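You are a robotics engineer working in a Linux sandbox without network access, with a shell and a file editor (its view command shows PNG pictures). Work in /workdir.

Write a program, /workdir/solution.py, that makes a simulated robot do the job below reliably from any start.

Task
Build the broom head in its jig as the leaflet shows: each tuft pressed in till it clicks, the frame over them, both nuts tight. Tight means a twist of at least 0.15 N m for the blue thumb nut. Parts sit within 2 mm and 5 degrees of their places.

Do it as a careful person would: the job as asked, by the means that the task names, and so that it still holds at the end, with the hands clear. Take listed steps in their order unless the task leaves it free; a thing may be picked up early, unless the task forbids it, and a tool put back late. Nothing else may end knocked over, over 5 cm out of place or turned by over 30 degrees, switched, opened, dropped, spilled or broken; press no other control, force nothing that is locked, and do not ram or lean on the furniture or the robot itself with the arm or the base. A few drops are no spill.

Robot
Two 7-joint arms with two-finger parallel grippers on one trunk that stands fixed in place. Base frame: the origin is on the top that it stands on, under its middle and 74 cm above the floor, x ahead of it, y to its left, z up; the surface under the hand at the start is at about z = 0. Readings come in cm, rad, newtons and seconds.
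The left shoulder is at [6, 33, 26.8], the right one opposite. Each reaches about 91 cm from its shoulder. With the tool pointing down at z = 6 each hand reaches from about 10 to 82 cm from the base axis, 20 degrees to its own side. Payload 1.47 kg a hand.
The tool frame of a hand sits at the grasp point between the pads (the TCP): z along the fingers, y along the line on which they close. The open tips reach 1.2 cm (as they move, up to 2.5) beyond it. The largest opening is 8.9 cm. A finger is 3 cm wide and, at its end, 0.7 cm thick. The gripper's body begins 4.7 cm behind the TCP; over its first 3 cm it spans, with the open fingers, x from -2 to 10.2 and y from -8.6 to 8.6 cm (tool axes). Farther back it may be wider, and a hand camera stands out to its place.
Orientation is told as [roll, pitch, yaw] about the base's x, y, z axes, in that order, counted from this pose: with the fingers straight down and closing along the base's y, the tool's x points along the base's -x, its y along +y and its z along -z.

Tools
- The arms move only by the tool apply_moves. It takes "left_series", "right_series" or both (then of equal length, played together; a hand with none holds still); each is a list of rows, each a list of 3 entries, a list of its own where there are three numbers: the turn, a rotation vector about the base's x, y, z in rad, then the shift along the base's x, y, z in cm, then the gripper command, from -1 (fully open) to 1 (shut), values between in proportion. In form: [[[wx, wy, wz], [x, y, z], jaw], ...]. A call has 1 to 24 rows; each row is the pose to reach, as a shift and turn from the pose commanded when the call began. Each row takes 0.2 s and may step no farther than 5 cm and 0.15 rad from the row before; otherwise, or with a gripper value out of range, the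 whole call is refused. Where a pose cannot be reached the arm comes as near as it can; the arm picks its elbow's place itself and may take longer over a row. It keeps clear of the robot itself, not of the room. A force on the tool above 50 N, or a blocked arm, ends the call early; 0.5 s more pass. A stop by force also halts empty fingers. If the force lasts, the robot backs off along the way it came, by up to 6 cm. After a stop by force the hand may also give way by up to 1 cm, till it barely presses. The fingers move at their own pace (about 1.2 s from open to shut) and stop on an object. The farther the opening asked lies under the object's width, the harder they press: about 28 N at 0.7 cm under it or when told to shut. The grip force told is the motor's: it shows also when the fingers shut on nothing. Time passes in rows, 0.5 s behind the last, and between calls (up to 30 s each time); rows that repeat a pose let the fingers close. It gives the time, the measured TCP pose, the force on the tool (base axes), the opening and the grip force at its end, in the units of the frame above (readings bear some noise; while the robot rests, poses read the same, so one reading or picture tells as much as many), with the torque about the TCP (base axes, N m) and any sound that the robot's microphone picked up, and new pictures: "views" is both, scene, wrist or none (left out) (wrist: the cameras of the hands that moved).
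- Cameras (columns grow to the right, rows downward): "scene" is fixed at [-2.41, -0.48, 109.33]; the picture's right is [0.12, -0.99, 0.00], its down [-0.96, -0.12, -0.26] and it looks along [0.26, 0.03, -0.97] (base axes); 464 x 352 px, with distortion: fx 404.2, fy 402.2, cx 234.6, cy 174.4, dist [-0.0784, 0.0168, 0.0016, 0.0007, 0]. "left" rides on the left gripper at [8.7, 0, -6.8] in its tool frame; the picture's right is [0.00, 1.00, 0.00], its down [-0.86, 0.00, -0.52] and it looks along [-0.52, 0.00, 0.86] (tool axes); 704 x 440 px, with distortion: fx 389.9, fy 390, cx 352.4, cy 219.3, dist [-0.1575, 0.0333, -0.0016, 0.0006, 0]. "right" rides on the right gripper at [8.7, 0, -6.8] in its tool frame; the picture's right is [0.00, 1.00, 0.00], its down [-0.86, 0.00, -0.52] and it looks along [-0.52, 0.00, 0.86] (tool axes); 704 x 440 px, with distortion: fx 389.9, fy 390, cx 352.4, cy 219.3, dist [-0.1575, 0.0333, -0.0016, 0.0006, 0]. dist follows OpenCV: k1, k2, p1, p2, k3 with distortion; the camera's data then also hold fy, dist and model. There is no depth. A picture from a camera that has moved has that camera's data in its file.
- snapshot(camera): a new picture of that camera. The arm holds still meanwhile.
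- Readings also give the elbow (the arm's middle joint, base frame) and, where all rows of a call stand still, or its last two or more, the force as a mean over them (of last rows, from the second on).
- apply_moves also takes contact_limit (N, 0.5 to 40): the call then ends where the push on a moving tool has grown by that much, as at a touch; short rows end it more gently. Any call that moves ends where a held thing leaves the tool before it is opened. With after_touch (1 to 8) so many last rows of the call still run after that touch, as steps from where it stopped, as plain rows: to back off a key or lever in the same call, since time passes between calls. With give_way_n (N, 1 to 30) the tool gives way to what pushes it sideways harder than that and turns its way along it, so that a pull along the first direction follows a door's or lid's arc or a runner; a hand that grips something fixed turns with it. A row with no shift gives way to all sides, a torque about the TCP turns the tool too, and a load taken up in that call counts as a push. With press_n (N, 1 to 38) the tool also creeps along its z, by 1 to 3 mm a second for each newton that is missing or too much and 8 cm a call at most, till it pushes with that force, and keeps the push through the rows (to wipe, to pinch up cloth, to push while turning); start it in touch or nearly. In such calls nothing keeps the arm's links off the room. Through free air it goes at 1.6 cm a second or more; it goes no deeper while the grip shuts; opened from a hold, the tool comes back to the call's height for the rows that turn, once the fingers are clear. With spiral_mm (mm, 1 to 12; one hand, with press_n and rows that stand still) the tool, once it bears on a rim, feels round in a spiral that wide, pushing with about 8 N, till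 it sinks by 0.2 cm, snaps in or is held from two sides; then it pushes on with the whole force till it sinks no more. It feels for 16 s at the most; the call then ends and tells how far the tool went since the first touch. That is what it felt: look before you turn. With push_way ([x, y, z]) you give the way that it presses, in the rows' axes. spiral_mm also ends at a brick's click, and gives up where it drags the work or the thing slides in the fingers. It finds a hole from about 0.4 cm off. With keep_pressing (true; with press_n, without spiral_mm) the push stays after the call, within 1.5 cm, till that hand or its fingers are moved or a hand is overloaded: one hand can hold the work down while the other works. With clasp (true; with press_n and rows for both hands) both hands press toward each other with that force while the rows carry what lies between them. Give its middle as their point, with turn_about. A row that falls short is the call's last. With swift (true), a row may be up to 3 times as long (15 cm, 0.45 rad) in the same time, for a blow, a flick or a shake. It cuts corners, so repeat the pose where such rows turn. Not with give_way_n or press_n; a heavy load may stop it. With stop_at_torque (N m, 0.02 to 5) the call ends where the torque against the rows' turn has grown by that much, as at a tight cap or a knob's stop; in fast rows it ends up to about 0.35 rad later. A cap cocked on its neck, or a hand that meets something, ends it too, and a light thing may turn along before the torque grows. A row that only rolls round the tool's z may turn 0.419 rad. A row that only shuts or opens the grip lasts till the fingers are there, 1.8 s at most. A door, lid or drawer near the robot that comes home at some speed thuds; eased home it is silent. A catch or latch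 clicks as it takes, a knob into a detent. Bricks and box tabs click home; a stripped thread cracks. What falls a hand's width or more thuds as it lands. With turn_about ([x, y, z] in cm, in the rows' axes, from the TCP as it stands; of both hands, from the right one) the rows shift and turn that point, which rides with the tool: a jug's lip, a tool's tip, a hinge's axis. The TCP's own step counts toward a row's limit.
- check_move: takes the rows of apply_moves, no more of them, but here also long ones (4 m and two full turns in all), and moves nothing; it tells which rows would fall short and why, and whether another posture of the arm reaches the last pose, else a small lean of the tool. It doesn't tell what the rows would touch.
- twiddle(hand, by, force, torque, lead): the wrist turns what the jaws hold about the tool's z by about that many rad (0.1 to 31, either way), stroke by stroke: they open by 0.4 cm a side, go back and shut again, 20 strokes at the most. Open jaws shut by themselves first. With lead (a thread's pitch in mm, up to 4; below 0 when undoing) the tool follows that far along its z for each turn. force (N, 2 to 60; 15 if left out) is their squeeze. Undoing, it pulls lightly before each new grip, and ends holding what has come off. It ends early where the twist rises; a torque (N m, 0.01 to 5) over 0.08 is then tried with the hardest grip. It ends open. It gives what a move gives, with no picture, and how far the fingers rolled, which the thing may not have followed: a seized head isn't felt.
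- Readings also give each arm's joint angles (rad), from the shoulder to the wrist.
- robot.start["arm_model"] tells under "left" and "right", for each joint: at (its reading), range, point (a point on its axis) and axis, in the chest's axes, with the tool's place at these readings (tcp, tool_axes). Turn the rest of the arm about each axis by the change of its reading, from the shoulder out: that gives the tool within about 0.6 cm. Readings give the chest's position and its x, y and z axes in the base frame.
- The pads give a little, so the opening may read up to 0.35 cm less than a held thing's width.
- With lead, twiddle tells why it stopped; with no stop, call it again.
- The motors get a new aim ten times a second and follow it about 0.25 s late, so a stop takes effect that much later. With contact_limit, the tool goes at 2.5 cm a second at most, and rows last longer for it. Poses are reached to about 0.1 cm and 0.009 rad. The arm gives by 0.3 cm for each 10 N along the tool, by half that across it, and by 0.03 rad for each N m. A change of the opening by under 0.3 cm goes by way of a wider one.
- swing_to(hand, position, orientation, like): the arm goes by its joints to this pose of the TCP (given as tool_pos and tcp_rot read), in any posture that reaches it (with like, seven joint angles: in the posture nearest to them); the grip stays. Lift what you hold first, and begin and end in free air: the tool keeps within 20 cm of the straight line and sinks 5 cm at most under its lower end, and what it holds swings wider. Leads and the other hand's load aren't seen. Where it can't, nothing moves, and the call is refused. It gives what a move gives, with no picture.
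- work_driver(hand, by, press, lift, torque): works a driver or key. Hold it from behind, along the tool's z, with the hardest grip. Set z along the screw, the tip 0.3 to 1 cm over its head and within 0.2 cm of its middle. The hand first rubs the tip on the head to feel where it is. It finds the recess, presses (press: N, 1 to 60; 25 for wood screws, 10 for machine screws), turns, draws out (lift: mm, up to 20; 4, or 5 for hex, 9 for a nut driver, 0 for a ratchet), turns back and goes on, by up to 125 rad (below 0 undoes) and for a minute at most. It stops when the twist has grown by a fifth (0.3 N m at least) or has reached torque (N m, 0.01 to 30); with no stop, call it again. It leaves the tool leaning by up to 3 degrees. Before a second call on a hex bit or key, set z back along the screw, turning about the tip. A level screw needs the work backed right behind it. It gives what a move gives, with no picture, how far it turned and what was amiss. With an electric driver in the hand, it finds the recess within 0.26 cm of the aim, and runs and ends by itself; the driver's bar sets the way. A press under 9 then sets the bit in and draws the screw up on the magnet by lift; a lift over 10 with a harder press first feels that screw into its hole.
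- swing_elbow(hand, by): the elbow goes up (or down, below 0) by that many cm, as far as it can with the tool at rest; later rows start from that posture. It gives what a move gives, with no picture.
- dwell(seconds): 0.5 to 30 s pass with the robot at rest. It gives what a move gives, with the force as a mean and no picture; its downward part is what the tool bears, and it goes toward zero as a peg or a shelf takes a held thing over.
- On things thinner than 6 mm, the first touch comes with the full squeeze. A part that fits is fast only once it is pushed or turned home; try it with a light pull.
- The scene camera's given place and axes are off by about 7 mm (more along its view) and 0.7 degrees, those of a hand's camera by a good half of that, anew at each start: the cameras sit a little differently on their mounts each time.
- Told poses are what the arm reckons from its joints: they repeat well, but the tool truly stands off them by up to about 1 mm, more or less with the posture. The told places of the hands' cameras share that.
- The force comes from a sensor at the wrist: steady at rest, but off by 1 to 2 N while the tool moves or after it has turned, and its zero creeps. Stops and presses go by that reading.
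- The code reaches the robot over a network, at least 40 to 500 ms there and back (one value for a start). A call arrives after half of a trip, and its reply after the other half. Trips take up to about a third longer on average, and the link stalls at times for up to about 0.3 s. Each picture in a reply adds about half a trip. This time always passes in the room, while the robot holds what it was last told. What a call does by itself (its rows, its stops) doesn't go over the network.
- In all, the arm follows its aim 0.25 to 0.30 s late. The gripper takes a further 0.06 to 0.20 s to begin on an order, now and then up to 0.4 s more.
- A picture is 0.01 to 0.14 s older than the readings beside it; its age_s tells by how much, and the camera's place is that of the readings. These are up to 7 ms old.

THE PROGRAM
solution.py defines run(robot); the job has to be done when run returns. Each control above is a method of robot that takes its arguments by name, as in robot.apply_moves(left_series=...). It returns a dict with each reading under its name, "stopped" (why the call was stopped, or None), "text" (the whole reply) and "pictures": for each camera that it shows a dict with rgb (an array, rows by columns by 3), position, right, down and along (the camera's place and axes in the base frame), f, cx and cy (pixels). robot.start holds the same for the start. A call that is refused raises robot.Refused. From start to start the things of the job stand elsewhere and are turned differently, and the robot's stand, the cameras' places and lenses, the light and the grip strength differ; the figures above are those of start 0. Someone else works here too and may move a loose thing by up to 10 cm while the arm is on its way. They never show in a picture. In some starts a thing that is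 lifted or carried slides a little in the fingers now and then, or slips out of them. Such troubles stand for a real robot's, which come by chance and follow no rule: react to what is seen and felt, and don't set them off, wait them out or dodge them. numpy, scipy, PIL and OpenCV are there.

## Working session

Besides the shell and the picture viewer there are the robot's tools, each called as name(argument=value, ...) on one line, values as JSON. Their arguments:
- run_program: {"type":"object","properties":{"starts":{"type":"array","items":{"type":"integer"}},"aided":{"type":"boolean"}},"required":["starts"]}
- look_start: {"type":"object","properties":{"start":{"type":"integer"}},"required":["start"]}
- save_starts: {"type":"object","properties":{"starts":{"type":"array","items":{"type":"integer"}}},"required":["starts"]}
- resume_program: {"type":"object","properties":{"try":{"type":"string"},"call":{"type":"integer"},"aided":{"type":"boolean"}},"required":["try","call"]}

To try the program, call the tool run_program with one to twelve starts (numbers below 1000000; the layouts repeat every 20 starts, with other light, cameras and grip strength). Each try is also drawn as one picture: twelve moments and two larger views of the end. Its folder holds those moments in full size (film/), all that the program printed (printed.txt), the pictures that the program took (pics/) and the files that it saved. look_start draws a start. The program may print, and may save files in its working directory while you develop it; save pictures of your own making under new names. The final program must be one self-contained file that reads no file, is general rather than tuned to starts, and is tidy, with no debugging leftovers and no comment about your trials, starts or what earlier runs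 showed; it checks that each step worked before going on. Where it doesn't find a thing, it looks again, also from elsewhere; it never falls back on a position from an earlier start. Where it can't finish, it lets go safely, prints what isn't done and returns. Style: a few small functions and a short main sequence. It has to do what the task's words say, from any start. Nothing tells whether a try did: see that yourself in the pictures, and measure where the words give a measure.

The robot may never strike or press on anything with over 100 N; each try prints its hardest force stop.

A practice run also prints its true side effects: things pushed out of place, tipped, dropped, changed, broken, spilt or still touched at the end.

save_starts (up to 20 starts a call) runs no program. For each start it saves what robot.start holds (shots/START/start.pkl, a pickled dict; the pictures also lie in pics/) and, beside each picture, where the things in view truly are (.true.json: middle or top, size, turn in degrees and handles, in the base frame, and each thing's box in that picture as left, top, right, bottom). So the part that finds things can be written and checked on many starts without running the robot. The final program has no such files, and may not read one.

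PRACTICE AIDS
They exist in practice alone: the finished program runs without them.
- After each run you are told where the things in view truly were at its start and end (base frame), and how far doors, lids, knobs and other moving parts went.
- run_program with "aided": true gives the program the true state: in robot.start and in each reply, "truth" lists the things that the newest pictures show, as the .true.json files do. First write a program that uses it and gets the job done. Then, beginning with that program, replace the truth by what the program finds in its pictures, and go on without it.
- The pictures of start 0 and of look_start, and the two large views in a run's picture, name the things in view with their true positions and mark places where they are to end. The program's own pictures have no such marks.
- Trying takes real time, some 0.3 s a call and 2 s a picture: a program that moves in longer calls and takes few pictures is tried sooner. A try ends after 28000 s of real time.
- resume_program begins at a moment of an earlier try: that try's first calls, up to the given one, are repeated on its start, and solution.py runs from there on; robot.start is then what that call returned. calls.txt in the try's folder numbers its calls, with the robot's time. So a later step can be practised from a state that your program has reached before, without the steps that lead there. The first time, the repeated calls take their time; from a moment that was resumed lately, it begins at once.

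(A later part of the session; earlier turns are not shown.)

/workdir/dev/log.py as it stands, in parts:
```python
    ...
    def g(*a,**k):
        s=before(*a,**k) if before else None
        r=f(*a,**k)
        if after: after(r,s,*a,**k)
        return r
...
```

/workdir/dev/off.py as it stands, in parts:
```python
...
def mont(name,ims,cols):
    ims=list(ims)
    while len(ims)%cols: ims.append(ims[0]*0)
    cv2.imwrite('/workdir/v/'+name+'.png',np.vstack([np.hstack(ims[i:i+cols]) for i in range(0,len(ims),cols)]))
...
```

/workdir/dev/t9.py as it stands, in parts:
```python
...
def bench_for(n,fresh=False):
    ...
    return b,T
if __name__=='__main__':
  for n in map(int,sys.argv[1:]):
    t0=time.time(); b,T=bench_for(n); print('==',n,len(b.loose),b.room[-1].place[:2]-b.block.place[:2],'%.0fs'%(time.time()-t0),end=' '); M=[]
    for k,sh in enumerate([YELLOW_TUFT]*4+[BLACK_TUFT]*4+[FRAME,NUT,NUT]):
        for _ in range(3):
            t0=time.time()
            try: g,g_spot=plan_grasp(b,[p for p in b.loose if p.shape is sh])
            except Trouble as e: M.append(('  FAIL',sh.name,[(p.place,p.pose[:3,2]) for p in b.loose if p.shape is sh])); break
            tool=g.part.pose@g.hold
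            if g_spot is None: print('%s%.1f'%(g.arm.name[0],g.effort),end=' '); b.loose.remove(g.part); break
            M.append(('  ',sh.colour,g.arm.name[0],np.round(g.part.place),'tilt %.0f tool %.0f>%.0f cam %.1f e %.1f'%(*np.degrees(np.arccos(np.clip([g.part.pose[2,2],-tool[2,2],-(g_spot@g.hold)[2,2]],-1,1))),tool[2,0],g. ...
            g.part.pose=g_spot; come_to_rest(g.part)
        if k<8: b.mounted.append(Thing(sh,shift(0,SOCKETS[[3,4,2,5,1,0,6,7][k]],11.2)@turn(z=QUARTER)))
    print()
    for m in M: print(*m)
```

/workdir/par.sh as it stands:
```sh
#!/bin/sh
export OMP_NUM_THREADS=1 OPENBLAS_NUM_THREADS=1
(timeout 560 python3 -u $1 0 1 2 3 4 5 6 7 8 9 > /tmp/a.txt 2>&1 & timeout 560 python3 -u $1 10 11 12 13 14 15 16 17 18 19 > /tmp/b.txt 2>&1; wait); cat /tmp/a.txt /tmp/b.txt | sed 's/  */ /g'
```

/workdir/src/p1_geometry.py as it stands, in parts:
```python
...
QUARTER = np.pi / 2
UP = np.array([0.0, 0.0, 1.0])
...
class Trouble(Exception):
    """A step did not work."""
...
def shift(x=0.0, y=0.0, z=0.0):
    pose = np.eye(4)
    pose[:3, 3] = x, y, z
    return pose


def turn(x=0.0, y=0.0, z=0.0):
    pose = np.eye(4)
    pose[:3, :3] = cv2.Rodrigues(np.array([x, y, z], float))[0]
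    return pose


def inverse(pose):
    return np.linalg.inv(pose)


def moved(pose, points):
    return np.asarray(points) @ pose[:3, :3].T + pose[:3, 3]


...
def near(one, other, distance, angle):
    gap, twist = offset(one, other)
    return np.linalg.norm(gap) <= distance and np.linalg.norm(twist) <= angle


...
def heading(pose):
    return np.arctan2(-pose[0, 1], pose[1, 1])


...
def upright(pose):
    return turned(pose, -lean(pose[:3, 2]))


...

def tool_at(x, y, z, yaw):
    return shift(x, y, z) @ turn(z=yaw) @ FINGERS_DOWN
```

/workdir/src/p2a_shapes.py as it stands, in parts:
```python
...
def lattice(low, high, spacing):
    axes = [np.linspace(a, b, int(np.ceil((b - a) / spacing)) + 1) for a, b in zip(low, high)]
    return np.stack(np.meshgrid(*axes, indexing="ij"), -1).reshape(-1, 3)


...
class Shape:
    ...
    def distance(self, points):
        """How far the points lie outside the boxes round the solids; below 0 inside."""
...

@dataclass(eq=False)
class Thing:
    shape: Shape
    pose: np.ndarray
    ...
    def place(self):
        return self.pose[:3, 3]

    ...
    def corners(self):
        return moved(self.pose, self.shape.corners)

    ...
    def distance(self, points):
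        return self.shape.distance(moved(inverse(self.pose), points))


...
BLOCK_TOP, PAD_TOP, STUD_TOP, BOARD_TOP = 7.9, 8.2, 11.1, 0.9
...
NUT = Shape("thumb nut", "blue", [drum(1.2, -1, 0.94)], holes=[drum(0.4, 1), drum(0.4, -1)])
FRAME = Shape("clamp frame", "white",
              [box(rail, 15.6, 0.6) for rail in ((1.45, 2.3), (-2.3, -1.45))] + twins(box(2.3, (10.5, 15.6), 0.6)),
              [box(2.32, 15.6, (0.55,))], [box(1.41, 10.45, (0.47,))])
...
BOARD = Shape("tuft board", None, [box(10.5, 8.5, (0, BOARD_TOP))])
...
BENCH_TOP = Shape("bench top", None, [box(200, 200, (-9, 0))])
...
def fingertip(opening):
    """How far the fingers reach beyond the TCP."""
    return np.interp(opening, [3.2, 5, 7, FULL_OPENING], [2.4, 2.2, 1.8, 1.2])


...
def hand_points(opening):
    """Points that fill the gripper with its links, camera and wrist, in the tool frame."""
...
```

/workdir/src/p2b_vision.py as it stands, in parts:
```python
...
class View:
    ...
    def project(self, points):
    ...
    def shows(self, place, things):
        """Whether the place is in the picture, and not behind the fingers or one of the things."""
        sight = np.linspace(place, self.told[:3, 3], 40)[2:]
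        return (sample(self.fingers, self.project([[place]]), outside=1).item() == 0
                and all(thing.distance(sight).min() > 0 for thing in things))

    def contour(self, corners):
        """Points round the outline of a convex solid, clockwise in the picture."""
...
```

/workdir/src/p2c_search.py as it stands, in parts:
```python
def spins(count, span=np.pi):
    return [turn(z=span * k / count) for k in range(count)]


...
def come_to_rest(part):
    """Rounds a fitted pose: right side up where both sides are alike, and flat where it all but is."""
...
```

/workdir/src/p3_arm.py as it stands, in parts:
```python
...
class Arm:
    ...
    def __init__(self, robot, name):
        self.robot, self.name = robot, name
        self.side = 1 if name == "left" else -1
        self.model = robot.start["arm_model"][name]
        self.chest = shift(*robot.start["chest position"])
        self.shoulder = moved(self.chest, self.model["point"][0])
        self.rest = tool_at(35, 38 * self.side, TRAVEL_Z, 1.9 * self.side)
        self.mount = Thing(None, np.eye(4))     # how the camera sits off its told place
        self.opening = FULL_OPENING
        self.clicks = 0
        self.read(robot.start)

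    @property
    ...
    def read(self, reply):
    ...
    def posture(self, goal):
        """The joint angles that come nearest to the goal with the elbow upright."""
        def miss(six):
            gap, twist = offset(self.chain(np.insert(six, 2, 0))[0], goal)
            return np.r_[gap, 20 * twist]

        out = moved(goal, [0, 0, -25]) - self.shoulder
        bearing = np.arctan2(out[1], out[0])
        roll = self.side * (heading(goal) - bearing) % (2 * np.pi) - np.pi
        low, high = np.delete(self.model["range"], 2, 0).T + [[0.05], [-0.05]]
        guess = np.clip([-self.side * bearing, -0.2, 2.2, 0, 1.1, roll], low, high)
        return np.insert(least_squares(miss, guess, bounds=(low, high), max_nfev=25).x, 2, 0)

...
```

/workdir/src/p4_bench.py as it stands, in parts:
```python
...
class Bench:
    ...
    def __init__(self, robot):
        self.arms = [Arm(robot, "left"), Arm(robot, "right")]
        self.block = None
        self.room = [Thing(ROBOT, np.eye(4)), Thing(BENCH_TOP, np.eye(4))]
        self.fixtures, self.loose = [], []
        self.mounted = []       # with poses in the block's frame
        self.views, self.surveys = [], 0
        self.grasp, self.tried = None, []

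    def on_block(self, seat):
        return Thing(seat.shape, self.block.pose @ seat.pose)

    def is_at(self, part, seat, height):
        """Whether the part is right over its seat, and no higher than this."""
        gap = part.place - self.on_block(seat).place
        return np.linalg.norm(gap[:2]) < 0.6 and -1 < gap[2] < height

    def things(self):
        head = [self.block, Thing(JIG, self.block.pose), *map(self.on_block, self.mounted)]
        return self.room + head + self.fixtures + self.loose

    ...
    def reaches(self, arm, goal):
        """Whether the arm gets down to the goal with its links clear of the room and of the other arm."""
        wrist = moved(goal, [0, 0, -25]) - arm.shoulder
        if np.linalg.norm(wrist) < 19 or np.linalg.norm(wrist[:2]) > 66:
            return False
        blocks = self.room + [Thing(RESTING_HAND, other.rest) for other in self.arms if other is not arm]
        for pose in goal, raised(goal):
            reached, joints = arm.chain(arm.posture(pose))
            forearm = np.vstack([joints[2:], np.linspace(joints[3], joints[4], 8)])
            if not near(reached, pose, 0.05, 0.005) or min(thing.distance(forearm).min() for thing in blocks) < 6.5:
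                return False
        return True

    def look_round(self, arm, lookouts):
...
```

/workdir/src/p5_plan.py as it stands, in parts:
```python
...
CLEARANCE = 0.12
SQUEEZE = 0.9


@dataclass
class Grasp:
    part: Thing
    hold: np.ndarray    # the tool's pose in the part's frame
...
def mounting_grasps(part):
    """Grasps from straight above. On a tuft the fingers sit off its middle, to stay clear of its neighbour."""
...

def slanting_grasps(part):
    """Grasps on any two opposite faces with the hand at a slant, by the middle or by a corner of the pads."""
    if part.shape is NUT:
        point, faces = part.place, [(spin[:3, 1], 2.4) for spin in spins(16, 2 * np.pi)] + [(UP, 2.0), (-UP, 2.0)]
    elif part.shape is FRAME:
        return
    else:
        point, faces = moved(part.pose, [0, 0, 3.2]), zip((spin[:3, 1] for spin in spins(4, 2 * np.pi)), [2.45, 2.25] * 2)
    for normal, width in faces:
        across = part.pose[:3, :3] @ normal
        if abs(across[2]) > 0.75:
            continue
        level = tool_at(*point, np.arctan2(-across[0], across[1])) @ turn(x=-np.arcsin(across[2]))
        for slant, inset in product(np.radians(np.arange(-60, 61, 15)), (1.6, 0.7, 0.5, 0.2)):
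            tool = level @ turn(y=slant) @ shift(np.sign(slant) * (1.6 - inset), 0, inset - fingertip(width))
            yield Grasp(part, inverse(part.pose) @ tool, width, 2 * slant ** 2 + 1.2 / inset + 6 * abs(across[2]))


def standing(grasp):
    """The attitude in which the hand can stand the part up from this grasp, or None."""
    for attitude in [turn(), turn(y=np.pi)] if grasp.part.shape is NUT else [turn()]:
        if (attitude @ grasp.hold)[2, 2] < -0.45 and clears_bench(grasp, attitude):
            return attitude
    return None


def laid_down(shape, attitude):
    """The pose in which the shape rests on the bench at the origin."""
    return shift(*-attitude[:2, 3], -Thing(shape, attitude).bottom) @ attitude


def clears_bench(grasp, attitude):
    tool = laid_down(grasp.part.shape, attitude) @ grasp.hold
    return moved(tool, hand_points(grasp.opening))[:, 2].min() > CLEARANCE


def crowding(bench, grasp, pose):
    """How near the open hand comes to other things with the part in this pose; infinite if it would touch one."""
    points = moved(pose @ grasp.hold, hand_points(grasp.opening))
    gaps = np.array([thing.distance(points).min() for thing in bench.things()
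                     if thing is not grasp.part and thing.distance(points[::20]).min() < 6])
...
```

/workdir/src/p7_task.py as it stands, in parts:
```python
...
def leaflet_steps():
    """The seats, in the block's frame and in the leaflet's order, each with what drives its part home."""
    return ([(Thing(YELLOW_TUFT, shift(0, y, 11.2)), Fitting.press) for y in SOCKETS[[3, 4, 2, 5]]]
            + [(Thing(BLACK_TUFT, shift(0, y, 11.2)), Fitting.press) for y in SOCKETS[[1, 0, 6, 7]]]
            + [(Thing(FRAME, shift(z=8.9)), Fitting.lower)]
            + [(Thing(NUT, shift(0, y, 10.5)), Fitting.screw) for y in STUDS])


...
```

```bash
cd /workdir && cp -r src src_013b && python3 - <<'EOF'
import re
def sub(f,a,b,n=1):
    s=open(f).read(); assert s.count(a)>=1,(f,a); open(f,'w').write(s.replace(a,b) if n==0 else s.replace(a,b,n))
f='src/p5_plan.py'
s=open(f).read()
head=s[:s.index('def slanting_grasps')]
open(f,'w').write(head+'''def slanting_grasps(part):
    """Grasps on any two opposite faces with the hand at a slant, by the middle or by a corner of the pads."""
    if part.shape is NUT:
        point, faces = part.place, [(spin[:3, 1], 2.4) for spin in spins(12, 2 * np.pi)] + [(UP, 2.0), (-UP, 2.0)]
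    elif part.shape is FRAME:
        return
    else:
        point, faces = moved(part.pose, [0, 0, 3.2]), zip((spin[:3, 1] for spin in spins(4, 2 * np.pi)), [2.45, 2.25] * 2)
    spots = [(0, 1.6), (0, 0.7)] + [(corner * (1.6 - inset), inset) for corner in (1, -1) for inset in (0.7, 0.5, 0.2)]
    for normal, width in faces:
        across = part.pose[:3, :3] @ normal
        if abs(across[2]) > 0.75:
            continue
        level = tool_at(*point, np.arctan2(-across[0], across[1])) @ turn(x=-np.arcsin(across[2]))
        for slant, (aside, inset) in product(np.radians(np.arange(-60, 61, 15)), spots):
            tool = level @ turn(y=slant) @ shift(aside, 0, inset - fingertip(width))
            effort = 2 * slant ** 2 + 1.2 / inset + 0.3 * abs(aside) + 6 * abs(across[2])
            if clears_bench(tool, width):
                yield Grasp(part, inverse(part.pose) @ tool, width, effort)


def clears_bench(tool, width):
    return moved(tool, hand_points(width + Grasp.room))[:, 2].min() > CLEARANCE


def laid_down(grasp, attitudes):
    """The part's pose on the bench at the origin, in the first attitude that the grasp allows; or None."""
    for attitude in attitudes:
        pose = shift(*-attitude[:2, 3], -Thing(grasp.part.shape, attitude).bottom) @ attitude
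        if (pose @ grasp.hold)[2, 2] < -0.45 and clears_bench(pose @ grasp.hold, grasp.width):
            return pose
    return None


def stood_up(grasp):
    """As laid_down, but upright. A nut has two faces, and falls onto one if it is let go leaning that way."""
    if grasp.part.shape is not NUT:
        return laid_down(grasp, [turn()])
    return laid_down(grasp, [face @ turn(*tip * grasp.hold[:3, 1])
                             for tip in (0, 0.53, -0.53) for face in (turn(), turn(y=np.pi))])


def crowding(bench, grasp, pose):
    """How near the open hand comes to other things with the part in this pose; infinite if it would touch one."""
    points = moved(pose @ grasp.hold, hand_points(grasp.opening))
    gaps = np.array([thing.distance(points).min() for thing in bench.things()
                     if thing is not grasp.part and thing.distance(points[::20]).min() < 6])
    return (0.4 / gaps).sum() if (gaps > CLEARANCE).all() else np.inf


def free_spots(bench, grasp):
    """Level places on the bench or on a board; first the roomy ones that are near and easy to reach."""
    x, y, _ = bench.block.place
    spots = lattice([18, y - 44, 0], [x + 16, y + 44, 0], 3)
    room = np.full(len(spots), 7.0)
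    for thing in bench.things():
        if thing.shape is BOARD:
            inside = (thing.shape.corners.max(0) - abs(moved(inverse(thing.pose), spots)))[:, :2].min(1)
            spots[inside > 0, 2] = BOARD_TOP
            room = np.minimum(room, 1.5 * abs(inside))
        elif thing is not grasp.part and thing.shape is not BENCH_TOP:
            room = np.minimum(room, thing.distance(spots * [1, 1, 0] + UP))
    stretch = abs(np.linalg.norm((spots - grasp.arm.shoulder)[:, :2], axis=1) - 42)
    efforts = stretch / 6 + np.linalg.norm(spots - grasp.part.place, axis=1) / 30 - room
    return [spots[index] for index in np.argsort(efforts) if room[index] > 2.5]


def find_spot(bench, rest, grasps, next_arms):
    """A pose like this one at the origin, but where there is room for the grasps and one of the next arms reaches."""
    spots = (spot for spot in free_spots(bench, grasps[0])
             if any(bench.reaches(arm, tool_at(*spot + 3 * UP, np.pi)) for arm in next_arms))
    for spot in islice(spots, 0 if rest is None else 60):
        poses = [shift(*spot) @ spin @ rest for spin in spins(12, 2 * np.pi)]
        efforts = [sum(crowding(bench, grasp, pose) for grasp in grasps) for pose in poses]
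        for index in np.argsort(efforts):
            if efforts[index] < 5 and all(bench.reaches(grasps[0].arm, poses[index] @ grasp.hold) for grasp in grasps):
                return poses[index]
    return None


def workable(bench, grasps, arms):
    """The grasps that one of the arms can take, the easiest first; late or never those that have failed."""
    options = []
    for grasp, room in product(grasps, (1.8, 0.9)):
        tool = grasp.part.pose @ grasp.hold
        grasp = replace(grasp, room=room)
        effort = grasp.effort + 1.5 / room + crowding(bench, grasp, grasp.part.pose)
        for arm in arms:
            stretch = abs(np.linalg.norm(wrist(tool) - arm.shoulder) - 38) / 15
            failures = [pose for pose in arm.failures if np.linalg.norm(wrist(pose) - wrist(tool)) < 3]
            repeats = sum(near(pose, tool, 2, 0.6) for pose in failures)
            if effort < np.inf and len(failures) < 2:
                options.append(replace(grasp, arm=arm, effort=effort + stretch + len(failures) + 3 * repeats))
    for grasp in sorted(options, key=lambda option: option.effort):
        if bench.reaches(grasp.arm, grasp.part.pose @ grasp.hold):
            yield grasp


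def plan_grasp(bench, seat):
    """A grasp on a part for the seat, and where to set it down first if it can't be mounted from that grasp.

    Such a part is stood up in the clear or, failing that, laid where there is room to stand it up next.
    """
    parts = [part for part in bench.loose if part.shape is seat.shape]
    parts = [part for part in parts if bench.is_at(part, seat, 9)] or parts
    fitters = [arm for arm in bench.arms if bench.reaches(arm, tool_at(*bench.on_block(seat).place + 2 * UP, np.pi))]
    straight = [grasp for part in parts for grasp in mounting_grasps(part)]
    for grasp in workable(bench, straight, fitters):
        return grasp, None

    grasps = sorted(straight + [grasp for part in parts for grasp in slanting_grasps(part)], key=lambda grasp: grasp.effort)
    righting = [grasp for grasp in grasps if stood_up(grasp) is not None]
    for grasp in islice(workable(bench, righting, bench.arms), 8):
        if (spot := find_spot(bench, stood_up(grasp), [grasp], fitters)) is not None:
            return grasp, spot
    for grasp in islice(workable(bench, grasps, bench.arms), 8):
        sequels = [sequel for sequel in righting
                   if sequel.part is grasp.part and laid_down(sequel, [grasp.part.pose]) is not None]
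        if (spot := find_spot(bench, laid_down(grasp, [grasp.part.pose]), [grasp] + sequels[:1], bench.arms)) is not None:
            return grasp, spot
    raise Trouble("none is in sight and in reach")

''')
sub('src/p1_geometry.py','''def tool_at(x''','''def wrist(tool):
    return moved(tool, [0, 0, -25])


def tool_at(x''')
sub('src/p3_arm.py','out = moved(goal, [0, 0, -25]) - self.shoulder','out = wrist(goal) - self.shoulder')
sub('src/p3_arm.py','''        self.clicks = 0
''','''        self.clicks = 0
        self.failures = []      # the tool's poses in grasps that failed
''')
sub('src/p4_bench.py','''        wrist = moved(goal, [0, 0, -25]) - arm.shoulder
        if np.linalg.norm(wrist) < 19 or np.linalg.norm(wrist[:2]) > 66:''','''        out = wrist(goal) - arm.shoulder
        if np.linalg.norm(out) < 19 or np.linalg.norm(out[:2]) > 66:''')
sub('src/p4_bench.py','self.grasp, self.tried = None, []','self.grasp = None')
s=open('dev/t9.py').read()
s=s[:s.index("if __name__")]+'''if __name__=='__main__':
  for n in map(int,sys.argv[1:]):
    t0=time.time(); b,T=bench_for(n); print('==',n,len(b.loose),b.block.place[:2].round(),'%.0fs'%(time.time()-t0),end=' '); M=[]
    for seat,_ in leaflet_steps():
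        sh=seat.shape
        for _ in range(3):
            t0=time.time()
            try: g,g_spot=plan_grasp(b,seat)
            except Trouble as e: M.append(('  FAIL',sh.name,[(p.place,p.pose[:3,2]) for p in b.loose if p.shape is sh])); break
            tool=g.part.pose@g.hold
            if g_spot is None: print('%s%.1f'%(g.arm.name[0],g.effort),end=' '); b.loose.remove(g.part); break
            M.append(('  ',sh.colour,g.arm.name[0],np.round(g.part.place),'tilt %.0f>%.0f tool %.0f>%.0f cam %.1f e %.1f'%(*np.degrees(np.arccos(np.clip([g.part.pose[2,2],g_spot[2,2],-tool[2,2],-(g_spot@g.hold)[2,2]],-1,1))),tool[2,0],g.effort),np.round(g_spot[:3,3]),'%.0fs'%(time.time()-t0)))
            g.part.pose=g_spot
            if sh is NUT and abs(g_spot[2,2])>.8: g.part.pose=shift(*g_spot[:2,3],g.part.bottom+1)
            come_to_rest(g.part)
        if sh not in(NUT,FRAME): seat.pose=seat.pose@turn(z=QUARTER)
        b.mounted.append(seat)
    print()
    for m in M: print(*m)
'''
open('dev/t9.py','w').write(s)
EOF
rm -f /tmp/bench*.pkl; ./par.sh dev/t9.py
```

```text
== 0 11 [39. 5.] 35s r1.5 r1.6 r1.1 r1.1 l1.3 l1.4 l1.6 l1.5 l5.0 r3.2 
 yellow r [ 23. -22. 4.] tilt 0>0 tool 15>15 cam 0.3 e 2.5 [ 47. -39. 4.] 6s
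 yellow r [ 19. -29. 4.] tilt 0>0 tool 30>30 cam -0.5 e 2.9 [ 47. -39. 4.] 2s
 FAIL thumb nut [(array([43.54, 22.92, 1.25]), array([-0.99, -0.11, 0.02]))]
== 1 11 [39. 5.] 23s r1.1 r1.6 r1.6 r1.1 l1.3 l1.5 r1.7 l1.5 l4.9 l2.3 l3.4 
 yellow r [ 29. -39. 4.] tilt 0>0 tool 15>15 cam -0.3 e 2.2 [ 47. -39. 4.] 3s
 black l [22. 25. 4.] tilt 0>0 tool 30>30 cam -0.5 e 2.7 [ 18. -10. 4.] 6s
 black l [22. 41. 4.] tilt 0>0 tool 30>30 cam -0.5 e 2.7 [53. 40. 4.] 2s
== 2 11 [39. -5.] 28s r1.2 r1.6 r1.1 r1.1 l1.0 l1.5 l1.6 r1.5 r5.0 r2.9 r2.7 
 yellow r [ 28. -42. 5.] tilt 0>0 tool 15>15 cam 0.3 e 2.2 [ 44. -49. 4.] 7s
 yellow r [ 23. -32. 4.] tilt 0>0 tool 30>30 cam -0.5 e 2.8 [ 44. -49. 4.] 3s
 black l [23. 17. 4.] tilt 0>0 tool 15>15 cam -0.3 e 2.3 [18. -8. 4.] 5s
 blue l [21. 25. 1.] tilt 0>0 tool 30>30 cam 0.5 e 6.1 [18. -8. 1.] 13s
== 3 11 [40. -5.] 32s r1.4 r1.1 l1.5 r1.1 l1.1 l2.5 l3.1 l1.1 r5.1 r2.7 r4.3 
 yellow r [ 51. -27. 4.] tilt 0>0 tool 15>15 cam 0.3 e 2.1 [ 44. -49. 4.] 9s
 yellow r [51. -9. 4.] tilt 0>0 tool 15>15 cam 0.3 e 2.8 [18. 7. 4.] 5s
 yellow r [ 53. -33. 1.] tilt 92>92 tool 0>0 cam 0.0 e 4.8 [ 44. -49. 1.] 1s
 yellow r [ 44. -49. 1.] tilt 92>0 tool 30>62 cam -0.5 e 5.8 [ 44. -49. 4.] 0s
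 black l [22. 31. 4.] tilt 0>0 tool 30>30 cam -0.5 e 2.7 [47. 36. 4.] 3s
== 4 11 [34. 10.] 23s r0.9 r1.4 r1.2 r1.3 l1.3 l1.4 l2.0 l1.4 l5.4 r2.5 l2.7 
 yellow r [12. 7. 4.] tilt 0>0 tool 30>30 cam -0.5 e 2.5 [ 48. -19. 4.] 5s
 yellow r [ 9. -19. 4.] tilt 0>0 tool 60>60 cam 0.9 e 4.6 [ 48. -19. 4.] 4s
 black l [23. 35. 5.] tilt 0>0 tool 30>30 cam 0.5 e 2.7 [48. 45. 4.] 2s
 blue l [15. 24. 1.] tilt 0>0 tool 45>45 cam 0.7 e 8.7 [48. 45. 1.] 5s
== 5 11 [39. -5.] 28s r1.4 r1.7 r1.7 r1.0 l1.4 l1.7 r2.1 r1.4 r5.0 r4.4 r2.5 
 yellow r [ 22. -45. 1.] tilt 91>0 tool 60>31 cam 0.9 e 7.8 [ 44. -49. 4.] 1s
 black l [15. 17. 4.] tilt 0>0 tool 30>30 cam -0.5 e 2.8 [18. -8. 4.] 3s
 blue l [28. 31. 2.] tilt 0>0 tool 15>15 cam -0.3 e 5.9 [18. -5. 1.] 16s
== 6 11 [34. 10.] 22s r1.1 r1.3 r1.7 r1.1 l1.0 l1.4 l1.2 l1.2 l5.4 r2.2 l2.6 
 yellow r [ 18. -21. 4.] tilt 0>0 tool 30>30 cam 0.5 e 2.7 [ 47. -34. 4.] 3s
 black l [24. 49. 5.] tilt 0>0 tool 15>15 cam -0.3 e 2.3 [47. 45. 4.] 6s
 black l [18. 34. 4.] tilt 0>0 tool 45>45 cam 0.7 e 3.6 [47. 45. 4.] 3s
 blue r [ 29. -34. 1.] tilt 0>0 tool 15>15 cam 0.3 e 5.5 [ 47. -34. 1.] 15s
 blue l [35. 31. 1.] tilt 27>30 tool 15>12 cam -0.3 e 5.9 [47. 45. 1.] 4s
== 7 11 [40. 15.] 22s r1.2 l1.3 r1.3 r1.4 l1.4 l1.6 l1.7 l1.6 l5.4 l6.2 l2.8 
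 black l [21. 34. 4.] tilt 0>0 tool 30>30 cam 0.5 e 2.8 [53. 44. 4.] 3s
 blue l [22. 51. 1.] tilt 0>0 tool 15>15 cam -0.3 e 5.4 [53. 44. 1.] 10s
== 8 11 [39. 5.] 38s r1.3 r1.6 l5.2 r1.1 l1.5 l1.6 l2.1 r1.5 l4.9 l2.9 r10.8 
 yellow r [ 22. -30. 4.] tilt 0>0 tool 30>30 cam -0.5 e 2.9 [ 47. -39. 4.] 3s
 black l [22. 27. 4.] tilt 0>0 tool 30>30 cam -0.5 e 2.8 [18. -7. 4.] 2s
== 9 11 [34. -0.] 23s r1.0 r1.2 r1.2 r1.1 l1.6 l1.4 l1.1 l1.1 r4.9 l2.7 r2.9 
 yellow r [ 22. -36. 5.] tilt 0>0 tool 30>30 cam -0.5 e 3.0 [ 48. -44. 4.] 5s
 yellow r [ 17. -30. 4.] tilt 0>0 tool 30>30 cam -0.5 e 3.1 [ 48. -38. 4.] 2s
 yellow r [ 50. -27. 2.] tilt 96>96 tool 1>1 cam 0.0 e 4.6 [ 48. -26. 2.] 1s
 yellow r [ 48. -26. 2.] tilt 96>0 tool 45>51 cam 0.7 e 6.8 [ 48. -26. 4.] 0s
 black l [19. 21. 4.] tilt 0>0 tool 30>30 cam -0.5 e 3.5 [48. 32. 4.] 6s
 black l [17. 28. 4.] tilt 0>0 tool 30>30 cam -0.5 e 3.1 [48. 32. 4.] 2s
== 10 11 [40. -5.] 23s r1.4 r1.5 r1.5 r2.0 l1.5 l1.9 l3.3 r1.4 r5.0 l4.4 r2.3 
 black l [24. 38. 4.] tilt 0>0 tool 15>15 cam -0.3 e 2.7 [18. -8. 4.] 3s
 blue r [ 25. -33. 1.] tilt 0>0 tool 30>30 cam 0.5 e 6.2 [ 44. -49. 1.] 3s
== 11 11 [40. 15.] 25s r1.3 r1.4 r1.6 l2.7 l1.2 l1.4 l1.3 l1.4 l5.4 l4.4 r2.3 
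 black l [22. 58. 1.] tilt 91>0 tool 30>61 cam -0.5 e 6.2 [21. 59. 4.] 0s
 blue l [22. 38. 1.] tilt 0>0 tool 30>30 cam 0.5 e 6.3 [18. -3. 1.] 4s
== 12 11 [39. 5.] 24s r1.3 r1.3 l1.5 r1.5 l1.0 l1.7 l2.0 r1.5 l5.0 l2.5 l2.9 
 yellow r [ 29. -33. 5.] tilt 0>0 tool 15>15 cam -0.3 e 2.3 [18. 8. 4.] 7s
 yellow l [49. 6. 4.] tilt 0>0 tool 15>15 cam 0.3 e 3.5 [18. -7. 4.] 5s
 black l [27. 42. 5.] tilt 0>0 tool 15>15 cam -0.3 e 2.3 [18. -7. 4.] 3s
 blue r [ 24. -22. 1.] tilt 0>0 tool 15>15 cam 0.3 e 5.7 [18. 5. 1.] 25s
 blue l [42. 24. 1.] tilt 86>150 tool 60>4 cam 0.9 e 9.2 [53. 34. 1.] 1s
== 13 10 [ 34. -10.] 44s r1.5 r2.6 r1.0 r1.0 l1.1 l1.5 r1.3 r5.5 r4.2 l2.6 
 yellow r [ 25. -35. 5.] tilt 0>0 tool 15>15 cam -0.3 e 2.6 [ 42. -54. 4.] 7s
 yellow r [ 17. -43. 4.] tilt 0>0 tool 30>30 cam -0.5 e 2.8 [ 42. -54. 4.] 3s
 black r [47. 17. 1.] tilt 90>90 tool 2>2 cam -0.0 e 6.6 [ 50. -39. 1.] 1s
 black r [ 50. -39. 1.] tilt 90>0 tool 30>60 cam -0.5 e 6.2 [ 50. -39. 4.] 0s
 FAIL black tuft []
 blue l [41. 10. 1.] tilt 86>150 tool 60>3 cam 0.9 e 8.5 [47. 19. 1.] 1s
== 14 10 [34. 15.] 34s r1.4 l1.4 r1.3 r1.3 l1.3 l1.4 l1.6 r5.5 l2.7 r2.2 
 yellow r [ 21. -11. 4.] tilt 0>0 tool 15>15 cam 0.3 e 2.2 [ 50. -29. 4.] 11s
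 yellow l [11. 15. 4.] tilt 0>0 tool 30>30 cam 0.5 e 2.7 [48. 53. 4.] 8s
 yellow r [ 12. -14. 4.] tilt 0>0 tool 30>30 cam -0.5 e 2.8 [ 50. -29. 4.] 7s
 yellow r [11. -4. 4.] tilt 0>0 tool 45>45 cam 0.7 e 3.7 [ 50. -29. 4.] 3s
 black l [17. 37. 4.] tilt 0>0 tool 45>45 cam 0.7 e 4.0 [48. 53. 4.] 4s
 FAIL black tuft []
== 15 11 [39. -5.] 24s r1.2 r1.4 r1.6 r1.1 l1.2 l1.5 l1.5 r1.6 r5.0 r2.5 r2.3 
 yellow r [ 28. -28. 5.] tilt 0>0 tool 15>15 cam 0.3 e 2.4 [ 44. -49. 4.] 3s
 black l [19. 13. 4.] tilt 0>0 tool 15>15 cam 0.3 e 2.3 [18. -8. 4.] 3s
 blue l [24. 19. 1.] tilt 0>0 tool 15>15 cam 0.3 e 5.7 [18. -5. 1.] 23s
 blue r [ 22. -30. 1.] tilt 0>0 tool 30>30 cam 0.5 e 6.3 [ 44. -49. 1.] 9s
== 16 11 [39. 5.] 22s r1.4 r1.5 r1.7 l1.5 l1.0 l1.5 r1.5 r1.5 l5.0 r2.3 r2.7 
 yellow r [ 22. -22. 4.] tilt 0>0 tool 15>15 cam -0.3 e 2.5 [18. 8. 4.] 3s
 black l [22. 40. 4.] tilt 0>0 tool 30>30 cam -0.5 e 2.8 [18. -7. 4.] 5s
 black l [21. 23. 4.] tilt 0>0 tool 30>30 cam -0.5 e 3.2 [18. -7. 4.] 4s
 blue l [22. 29. 1.] tilt 0>0 tool 30>30 cam 0.5 e 6.4 [18. -7. 1.] 9s
== 17 11 [39. 15.] 24s r1.3 r1.5 r2.1 l1.5 l1.5 l1.9 l2.0 l1.7 l5.4 l2.6 r2.2 
 yellow r [ 22. -12. 4.] tilt 0>0 tool 15>15 cam 0.3 e 2.1 [18. 6. 4.] 3s
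 black l [23. 34. 1.] tilt 94>94 tool 45>45 cam 0.7 e 8.2 [55. 44. 2.] 5s
 black l [55. 44. 2.] tilt 94>0 tool 45>49 cam 0.7 e 7.0 [55. 41. 4.] 0s
== 18 11 [39. -5.] 21s r1.0 r1.7 r2.0 l1.4 l1.5 l1.7 l1.6 r1.4 r4.9 l3.9 r2.3 
 yellow r [ 15. -24. 4.] tilt 0>0 tool 45>45 cam 0.7 e 3.9 [18. 7. 4.] 3s
 black l [22. 19. 4.] tilt 0>0 tool 15>15 cam 0.3 e 2.4 [18. -8. 4.] 3s
 blue r [ 22. -32. 1.] tilt 0>0 tool 30>30 cam 0.5 e 6.4 [ 44. -49. 1.] 4s
== 19 11 [35. 0.] 21s r1.3 r1.4 r1.7 r1.2 l1.3 l1.2 l2.7 l1.2 l4.9 r4.9 l5.8 
 yellow r [ 18. -27. 4.] tilt 0>0 tool 45>45 cam 0.7 e 3.5 [ 48. -44. 4.] 3s
 black l [17. 25. 4.] tilt 0>0 tool 30>30 cam -0.5 e 3.2 [48. 38. 4.] 3s
```

```bash
cd /workdir && cat > dev/t12.py <<'EOF'
__name__='x'
exec(open('/workdir/dev/t9.py').read())
b,T=bench_for(0)
steps=leaflet_steps()
for seat,_ in steps[:-1]:
    if seat.shape not in(NUT,FRAME): seat.pose=seat.pose@turn(z=QUARTER)
    b.mounted.append(seat)
b.loose=[p for p in b.loose if p.shape is NUT and p.place[1]>0]
p=b.loose[0]; print(p.pose)
for t in b.fixtures: print(t.shape.name,t.place,np.degrees(heading(t.pose)))
R=[]
for g in slanting_grasps(p):
    pts=moved(p.pose@g.hold,hand_points(g.opening))
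    gaps={t.shape.name:round(float(t.distance(pts).min()),2) for t in sorted(b.things(),key=lambda t:-t.distance(pts).min()) if t is not p}
    tool=p.pose@g.hold
    R.append((min(gaps.values()),g.width,tool[:3,2],tool[:3,0],inverse(g.hold)[:3,3],{k:v for k,v in gaps.items() if v<.3}))
for r in sorted(R,key=lambda r:-r[0])[:12]: print(*r)
EOF
python3 dev/t12.py
```

```text
[[ 0.02 -0.11 -0.99 43.54]
 [ 0.    0.99 -0.11 22.92]
 [ 1.    0.    0.02  1.25]
 [ 0.    0.    0.    1.  ]]
leaflet [52.81 12.27  0.  ] 1.432394487827085
tuft board [ 37.44 -25.51   0.  ] 0.13992424558850722
tuft board [ 37.44 -25.51   0.  ] 0.13992424558850722
tuft board [38.76 34.24  0.  ] -0.6890376172955521
tuft board [38.76 34.24  0.  ] -0.6890376172955521
-0.21 2.0 [-0.02 -0.   -1.  ] [ 0.11 -0.99  0.  ] [1.4 0.  2.2] {'tuft board': 0.1, 'thumb nut': 0.13, 'clamp frame': -0.11, 'broom block': -0.21}
-0.21 2.0 [-0.02 -0.   -1.  ] [-0.11  0.99 -0.  ] [-1.4 -0.   2.2] {'tuft board': 0.1, 'clamp frame': 0.29, 'thumb nut': 0.13, 'broom block': -0.21}
-0.24 2.0 [ 0.01 -0.26 -0.97] [ 0.11 -0.96  0.26] [ 1.4 -0.   2.2] {'tuft board': -0.24, 'bench top': 0.23}
-0.24 2.0 [ 0.01 -0.26 -0.97] [-0.11  0.96 -0.26] [-1.4  0.   2.2] {'tuft board': -0.24, 'bench top': 0.23}
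-0.45 2.0 [ 0.09 -0.86 -0.5 ] [ 0.08 -0.49  0.87] [-1.4 -0.   2.2] {'jig': -0.45}
-0.48 2.0 [-0.05  0.25 -0.97] [ 0.1  -0.96 -0.26] [ 0.9 -0.   1.7] {'tuft board': 0.27, 'black tuft': 0.14, 'thumb nut': -0.25, 'clamp frame': -0.47, 'jig': -0.48, 'broom block': -0.48}
-0.48 2.0 [-0.05  0.25 -0.97] [-0.1   0.96  0.26] [-0.9  0.   1.7] {'tuft board': 0.27, 'black tuft': 0.14, 'thumb nut': -0.25, 'clamp frame': -0.47, 'jig': -0.48, 'broom block': -0.48}
-0.51 2.0 [-0.02 -0.   -1.  ] [ 0.11 -0.99  0.  ] [1.1 0.  1.9] {'tuft board': -0.18, 'clamp frame': -0.08, 'thumb nut': -0.15, 'broom block': -0.51}
-0.51 2.0 [-0.02 -0.   -1.  ] [-0.11  0.99 -0.  ] [-1.1 -0.   1.9] {'tuft board': -0.18, 'clamp frame': -0.07, 'thumb nut': -0.15, 'broom block': -0.51}
-0.55 2.4 [-0.  0. -1.] [-0.99 -0.11  0.  ] [0.9 0.  1.7] {'tuft board': 0.12, 'broom block': -0.23, 'clamp frame': -0.25, 'thumb nut': -0.44, 'jig': -0.55}
-0.55 2.4 [-0.  0. -1.] [-0.99 -0.11  0.  ] [1.4 0.  2.2] {'tuft board': 0.16, 'broom block': 0.27, 'thumb nut': 0.06, 'clamp frame': -0.45, 'jig': -0.55}
-0.55 2.4 [-0.  0. -1.] [ 0.99  0.11 -0.  ] [-0.9 -0.   1.7] {'tuft board': 0.12, 'clamp frame': -0.03, 'thumb nut': -0.12, 'broom block': -0.23, 'jig': -0.55}
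```

```bash
cd /workdir && cat > dev/t13.py <<'EOF'
__name__='x'
exec(open('/workdir/dev/t9.py').read())
n=int(sys.argv[1]); c=np.array(list(map(float,sys.argv[2:5])))
b,T=bench_for(n); views=b.look_round(b.arms[0],0)+b.look_round(b.arms[1],0)
def wire(v,things,c,size=330,scale=2):
    im=cv2.resize(v.picture['rgb'][:,:,::-1],None,fx=scale,fy=scale,interpolation=cv2.INTER_CUBIC)
    for t in things:
        for s in t.shape.solids:
            q=(v.project(v.contour(moved(t.pose,s)))+.5)*scale-.5
            cv2.polylines(im,[np.round(q*8).astype(np.int32)],True,(0,255,0),1,cv2.LINE_AA,3)
    return cv2.getRectSubPix(im,(size,size),tuple(map(float,np.round((v.project(c)+.5)*scale)+.5)))
vs=[v for v in views if v.shows(c,[])]
vs=sorted(vs,key=lambda v:np.linalg.norm(v.told[:3,3]-c))[:6]
th=[t for t in b.things() if t.distance(c)<4 and t.shape not in(BENCH_TOP,)] if len(sys.argv)>5 else []
mont('a',[wire(v,th,c) for v in vs],3)
EOF
python3 dev/t13.py 0 43.5 22.9 1.2 1
```

```text
(no output)
```

View /workdir/v/a.png

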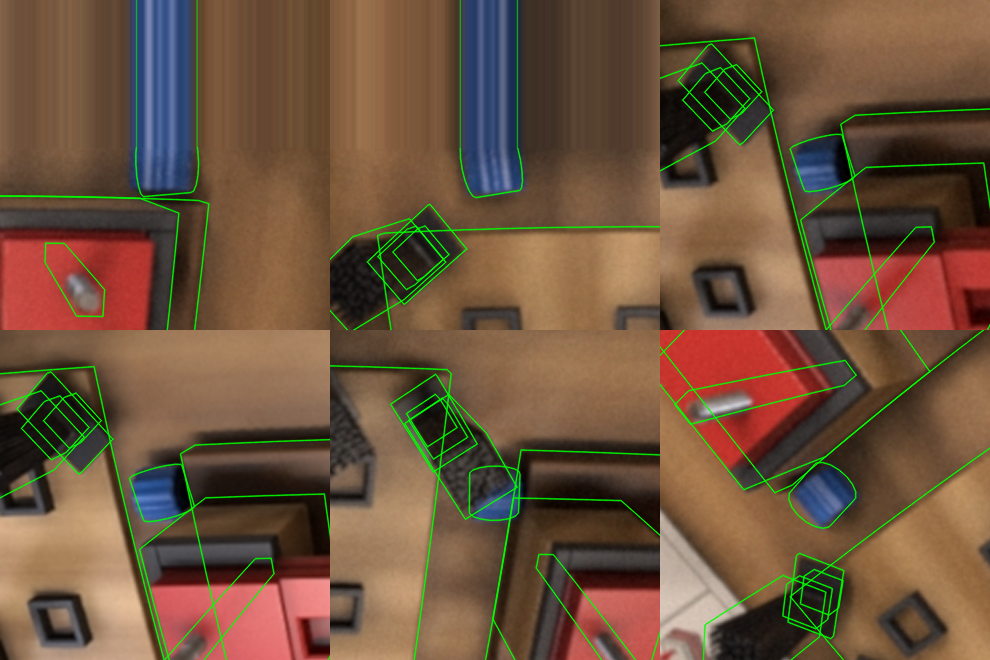

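```bash
cd /workdir && cat > ed.py <<'EOF'
def sub(f,a,b):
    f=__import__('glob').glob('/workdir/src/'+f+'*')[0] if '/' not in f else f
    s=open(f).read(); assert s.count(a)==1,(f,s.count(a),a); open(f,'w').write(s.replace(a,b))
def between(f,a,b,new):
    f=__import__('glob').glob('/workdir/src/'+f+'*')[0] if '/' not in f else f
    s=open(f).read(); i=s.index(a); j=s.index(b,i) if b else len(s); open(f,'w').write(s[:i]+new+s[j:])
EOF
python3 - <<'EOF'
from ed import *
sub('p5','''    spots = [(0, 1.6), (0, 0.7)] + [(corner * (1.6 - inset), inset) for corner in (1, -1) for inset in (0.7, 0.5, 0.2)]
''','')
sub('p5','''        for slant, (aside, inset) in product(np.radians(np.arange(-60, 61, 15)), spots):
            tool = level @ turn(y=slant) @ shift(aside, 0, inset - fingertip(width))
            effort = 2 * slant ** 2 + 1.2 / inset + 0.3 * abs(aside) + 6 * abs(across[2])
            if clears_bench(tool, width):
                yield Grasp(part, inverse(part.pose) @ tool, width, effort)
''','''        for slant, (aside, inset, effort) in product(np.radians(np.arange(-60, 61, 15)), PAD_SPOTS):
            tool = level @ turn(y=slant) @ shift(aside, 0, inset - fingertip(width))
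            if clears_bench(tool, width):
                yield Grasp(part, inverse(part.pose) @ tool, width, effort + 2 * slant ** 2 + 6 * abs(across[2]))
''')
sub('p5','''SQUEEZE = 0.9
''','''SQUEEZE = 0.9
# Where a part may sit on the pads: how far aside, how far in from the tips, and how much that is frowned on.
PAD_SPOTS = [(0, 1.6, 0.7), (0, 0.7, 1.7), (0, 0.1, 6)] + [
    (side * aside, inset, effort) for side in (1, -1)
    for aside, inset, effort in ((0.9, 0.7, 2), (1.1, 0.5, 2.7), (1.4, 0.2, 6), (1.2, -0.3, 12))]
''')
EOF
python3 dev/t12.py | sed -n 10,16p; python3 dev/t9.py 0
```

```text
0.08 2.0 [ 0.09 -0.86 -0.5 ] [ 0.08 -0.49  0.87] [-1.2 -0.   2.7] {'jig': 0.08}
-0.05 2.4 [-0.  0. -1.] [-0.99 -0.11  0.  ] [ 1.2 -0.   2.7] {'broom block': 0.17, 'clamp frame': 0.05, 'jig': -0.05, 'thumb nut': -0.05}
-0.05 2.4 [-0.  0. -1.] [ 0.99  0.11 -0.  ] [-1.2  0.   2.7] {'clamp frame': 0.27, 'broom block': 0.17, 'leaflet': 0.06, 'jig': -0.05}
-0.13 2.0 [ 0.01 -0.26 -0.97] [ 0.11 -0.96  0.26] [1.2 0.  2.7] {'tuft board': -0.13}
-0.13 2.0 [ 0.01 -0.26 -0.97] [-0.11  0.96 -0.26] [-1.2 -0.   2.7] {'tuft board': -0.13}
-0.19 2.0 [-0.02 -0.   -1.  ] [ 0.11 -0.99  0.  ] [ 1.2 -0.   2.7] {'broom block': 0.23, 'thumb nut': -0.04, 'clamp frame': -0.19}
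-0.19 2.0 [-0.02 -0.   -1.  ] [-0.11  0.99 -0.  ] [-1.2  0.   2.7] {'broom block': 0.23, 'thumb nut': -0.04, 'clamp frame': -0.19}
== 0 11 [39.  5.] 0s r1.5 r1.6 r1.1 r1.1 l1.3 l1.4 l1.6 l1.5 l5.0 r3.2 
   yellow r [ 23. -22.   4.] tilt 0>0 tool 15>15 cam 0.3 e 2.5 [ 47. -39.   4.] 6s
   yellow r [ 19. -29.   4.] tilt 0>0 tool 30>30 cam -0.5 e 2.8 [ 47. -39.   4.] 3s
  FAIL thumb nut [(array([43.54, 22.92,  1.25]), array([-0.99, -0.11,  0.02]))]
```

```bash
cd /workdir && python3 - <<'EOF'
from ed import *
between('p5','# Where a part may sit on the pads','\n\n@dataclass','''SLANTS = np.radians(np.linspace(-60, 60, 17))
# Where a part may sit on the pads: how far from their middle line and how far in from their tips.
PAD_SPOTS = list(product((0, 0.5, -0.5, 1, -1, 1.4, -1.4), (1.6, 1, 0.6, 0.3, 0, -0.3)))
''')
between('p5','        for slant, (aside','\n\ndef clears_bench','''        for slant, (aside, inset) in product(SLANTS, PAD_SPOTS):
            tool = level @ turn(y=slant) @ shift(aside, 0, inset - fingertip(width))
            effort = 2 * slant ** 2 + 6 * abs(across[2]) + 4 / 9 ** inset + 4 / 9 ** (1.6 - abs(aside))
            if clears_bench(tool, width):
                yield Grasp(part, inverse(part.pose) @ tool, width, effort)
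''')
between('p5','def workable','\n\ndef plan_grasp','''def ways_to_take(bench, grasp, arms):
    """The grasp with each arm and opening, and what it costs then. Those that have failed cost more or are left out."""
    tool = grasp.part.pose @ grasp.hold
    for room in (1.8, 0.9):
        effort = grasp.effort + 1.5 / room + crowding(bench, replace(grasp, room=room), grasp.part.pose)
        for arm in arms:
            stretch = abs(np.linalg.norm(wrist(tool) - arm.shoulder) - 38) / 15
            failures = [1 + 3 * near(pose, tool, 2, 0.6) for pose in arm.failures
                        if np.linalg.norm(wrist(pose) - wrist(tool)) < 5]
            if effort < np.inf and len(failures) < 2:
                yield replace(grasp, arm=arm, room=room, effort=effort + stretch + sum(failures))


def workable(bench, grasps, arms):
    """The grasps that one of the arms can take, the easy ones first."""
    for first in range(0, len(grasps), 300):
        options = [way for grasp in grasps[first:first + 300] for way in ways_to_take(bench, grasp, arms)]
        for grasp in sorted(options, key=lambda option: option.effort):
            if bench.reaches(grasp.arm, grasp.part.pose @ grasp.hold):
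                yield grasp
''')
EOF
./par.sh dev/t9.py | grep -E "==|FAIL|tilt [1-9]| [1-9][0-9]+s$|e [4-9]"
```

```text
== 0 11 [39. 5.] 0s r1.5 r1.6 r1.1 r1.1 l1.3 l1.4 l1.6 l1.5 l5.0 r3.2 l3.1 
 blue l [44. 23. 1.] tilt 89>89 tool 23>23 cam -0.4 e 11.5 [55. 43. 1.] 17s
 blue l [55. 43. 1.] tilt 89>30 tool 0>58 cam 0.0 e 4.0 [55. 43. 1.] 3s
== 1 11 [39. 5.] 1s r1.1 r1.6 r1.6 r1.1 l1.3 l1.5 r1.5 l1.5 l4.9 l2.3 l3.4 
== 2 11 [39. -5.] 0s r1.2 r1.6 r1.1 r1.1 l1.0 l1.5 l1.6 r1.5 r5.0 r2.9 r2.7 
 blue l [21. 25. 1.] tilt 0>0 tool 23>23 cam 0.4 e 5.8 [18. -8. 1.] 37s
== 3 11 [40. -5.] 0s r1.4 r1.1 l1.5 r1.1 l1.1 l2.5 l3.1 l1.1 r5.1 r2.7 r4.3 
 yellow r [ 53. -33. 1.] tilt 92>92 tool 0>0 cam 0.0 e 4.1 [ 44. -49. 1.] 4s
 yellow r [ 44. -49. 1.] tilt 92>0 tool 30>62 cam 0.5 e 5.5 [ 44. -49. 4.] 1s
== 4 11 [34. 10.] 0s r0.9 r1.4 l1.6 r1.3 l1.3 l1.4 l2.0 l1.4 l5.4 r2.5 l2.7 
 yellow r [ 9. -19. 4.] tilt 0>0 tool 52>52 cam 0.8 e 3.8 [ 48. -19. 4.] 23s
 blue l [15. 24. 1.] tilt 0>0 tool 30>30 cam -0.5 e 8.2 [48. 45. 1.] 14s
== 5 11 [39. -5.] 0s r1.4 r1.7 r1.7 r1.0 l1.4 l1.7 r2.1 r1.4 r5.0 r4.4 r2.3 
 yellow r [ 22. -45. 1.] tilt 91>0 tool 60>31 cam 0.9 e 8.1 [ 44. -49. 4.] 3s
 blue l [28. 31. 2.] tilt 0>0 tool 8>8 cam 0.1 e 5.5 [18. -2. 1.] 16s
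== 6 11 [34. 10.] 0s r1.1 r1.3 r1.7 r1.1 l1.0 l1.4 l1.2 l1.2 l5.4 r2.2 l2.6 
 blue r [ 29. -34. 1.] tilt 0>0 tool 8>7 cam 0.1 e 4.8 [ 47. -34. 1.] 14s
 blue l [35. 31. 1.] tilt 27>30 tool 23>19 cam -0.4 e 5.8 [47. 45. 1.] 6s
== 7 11 [40. 15.] 0s r1.2 l1.3 r1.3 r1.4 l1.4 l1.6 l1.7 l1.6 l5.4 l6.2 l2.8 
 blue l [22. 51. 1.] tilt 0>0 tool 8>8 cam -0.1 e 4.7 [53. 44. 1.] 12s
== 8 11 [39. 5.] 0s r1.3 r1.6 l5.2 r1.1 l1.5 l1.6 l2.1 r1.5 l4.9 l2.9 r10.8 
== 9 11 [34. -0.] 0s r1.0 r1.2 r1.2 r1.3 l1.6 l1.4 l1.1 l1.1 r4.9 l2.7 r2.9 
 yellow r [ 50. -27. 2.] tilt 96>96 tool 1>1 cam 0.0 e 3.9 [ 48. -26. 2.] 4s
 yellow r [ 48. -26. 2.] tilt 96>0 tool 38>59 cam -0.6 e 5.8 [ 48. -26. 4.] 1s
== 10 11 [40. -5.] 1s r1.4 r1.5 r1.5 r2.0 l1.5 l1.9 l3.3 r1.4 r5.0 l4.4 r2.3 
 blue r [ 25. -33. 1.] tilt 0>0 tool 15>15 cam -0.3 e 5.6 [ 44. -49. 1.] 6s
== 11 11 [40. 15.] 1s r1.3 r1.4 r1.6 l2.7 l1.2 l1.4 l1.3 l1.4 l5.4 l4.4 r2.3 
 black l [22. 58. 1.] tilt 91>0 tool 30>61 cam -0.5 e 6.1 [21. 59. 4.] 1s
 blue l [22. 38. 1.] tilt 0>0 tool 23>23 cam 0.4 e 6.0 [18. -3. 1.] 15s
== 12 11 [39. 5.] 0s r1.3 r1.3 l1.5 r1.2 l1.0 l1.7 l2.0 r1.5 l5.0 l2.7 l2.9 
 blue r [ 24. -22. 1.] tilt 0>0 tool 15>15 cam 0.3 e 5.5 [18. 8. 1.] 27s
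 blue l [42. 24. 1.] tilt 86>150 tool 23>41 cam -0.4 e 7.3 [53. 34. 1.] 5s
== 13 10 [ 34. -10.] 0s r1.5 r2.6 r1.0 r1.0 l1.1 l1.5 r1.3 r5.5 r4.2 l2.6 
 black r [47. 17. 1.] tilt 90>90 tool 2>2 cam -0.0 e 6.0 [ 50. -39. 1.] 5s
 black r [ 50. -39. 1.] tilt 90>0 tool 30>60 cam -0.5 e 6.0 [ 50. -39. 4.] 1s
 FAIL black tuft []
 blue l [41. 10. 1.] tilt 86>150 tool 8>56 cam -0.1 e 6.1 [47. 19. 1.] 6s
== 14 10 [34. 15.] 0s r1.4 l1.4 r1.3 r1.4 l1.3 l1.4 l1.5 r5.5 l2.7 r2.2 
 yellow l [11. 15. 4.] tilt 0>0 tool 30>30 cam 0.5 e 2.2 [48. 53. 4.] 27s
 FAIL black tuft []
== 15 11 [39. -5.] 0s r1.2 r1.4 r1.6 r1.1 l1.2 l1.5 l1.5 r1.6 r5.0 r2.3 r2.3 
 blue r [24. 19. 1.] tilt 0>0 tool 8>7 cam 0.1 e 5.8 [18. -2. 1.] 28s
 blue r [ 22. -30. 1.] tilt 0>0 tool 23>22 cam 0.4 e 6.0 [ 44. -49. 1.] 33s
== 16 11 [39. 5.] 0s r1.4 r1.5 r1.7 l1.5 l1.0 l1.5 r1.4 r1.5 l5.0 r2.3 r2.7 
 blue l [22. 29. 1.] tilt 0>0 tool 23>23 cam 0.4 e 6.1 [18. -7. 1.] 31s
== 17 11 [39. 15.] 0s r1.3 r1.5 r2.1 l1.5 l1.5 l1.9 l2.0 l1.2 l5.4 l2.6 r2.2 
 black l [23. 34. 1.] tilt 94>0 tool 53>42 cam 0.8 e 10.7 [21. -5. 4.] 7s
== 18 11 [39. -5.] 0s r1.0 r1.7 r2.0 l1.5 l1.5 l1.7 l1.6 r1.4 r4.9 l3.9 r2.3 
 blue r [ 22. -32. 1.] tilt 0>0 tool 23>23 cam -0.4 e 6.1 [ 44. -49. 1.] 13s
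== 19 11 [35. 0.] 0s r1.3 r1.4 r1.7 r1.2 l1.3 l1.2 l2.7 l1.2 l4.9 r4.9 l5.8 
```

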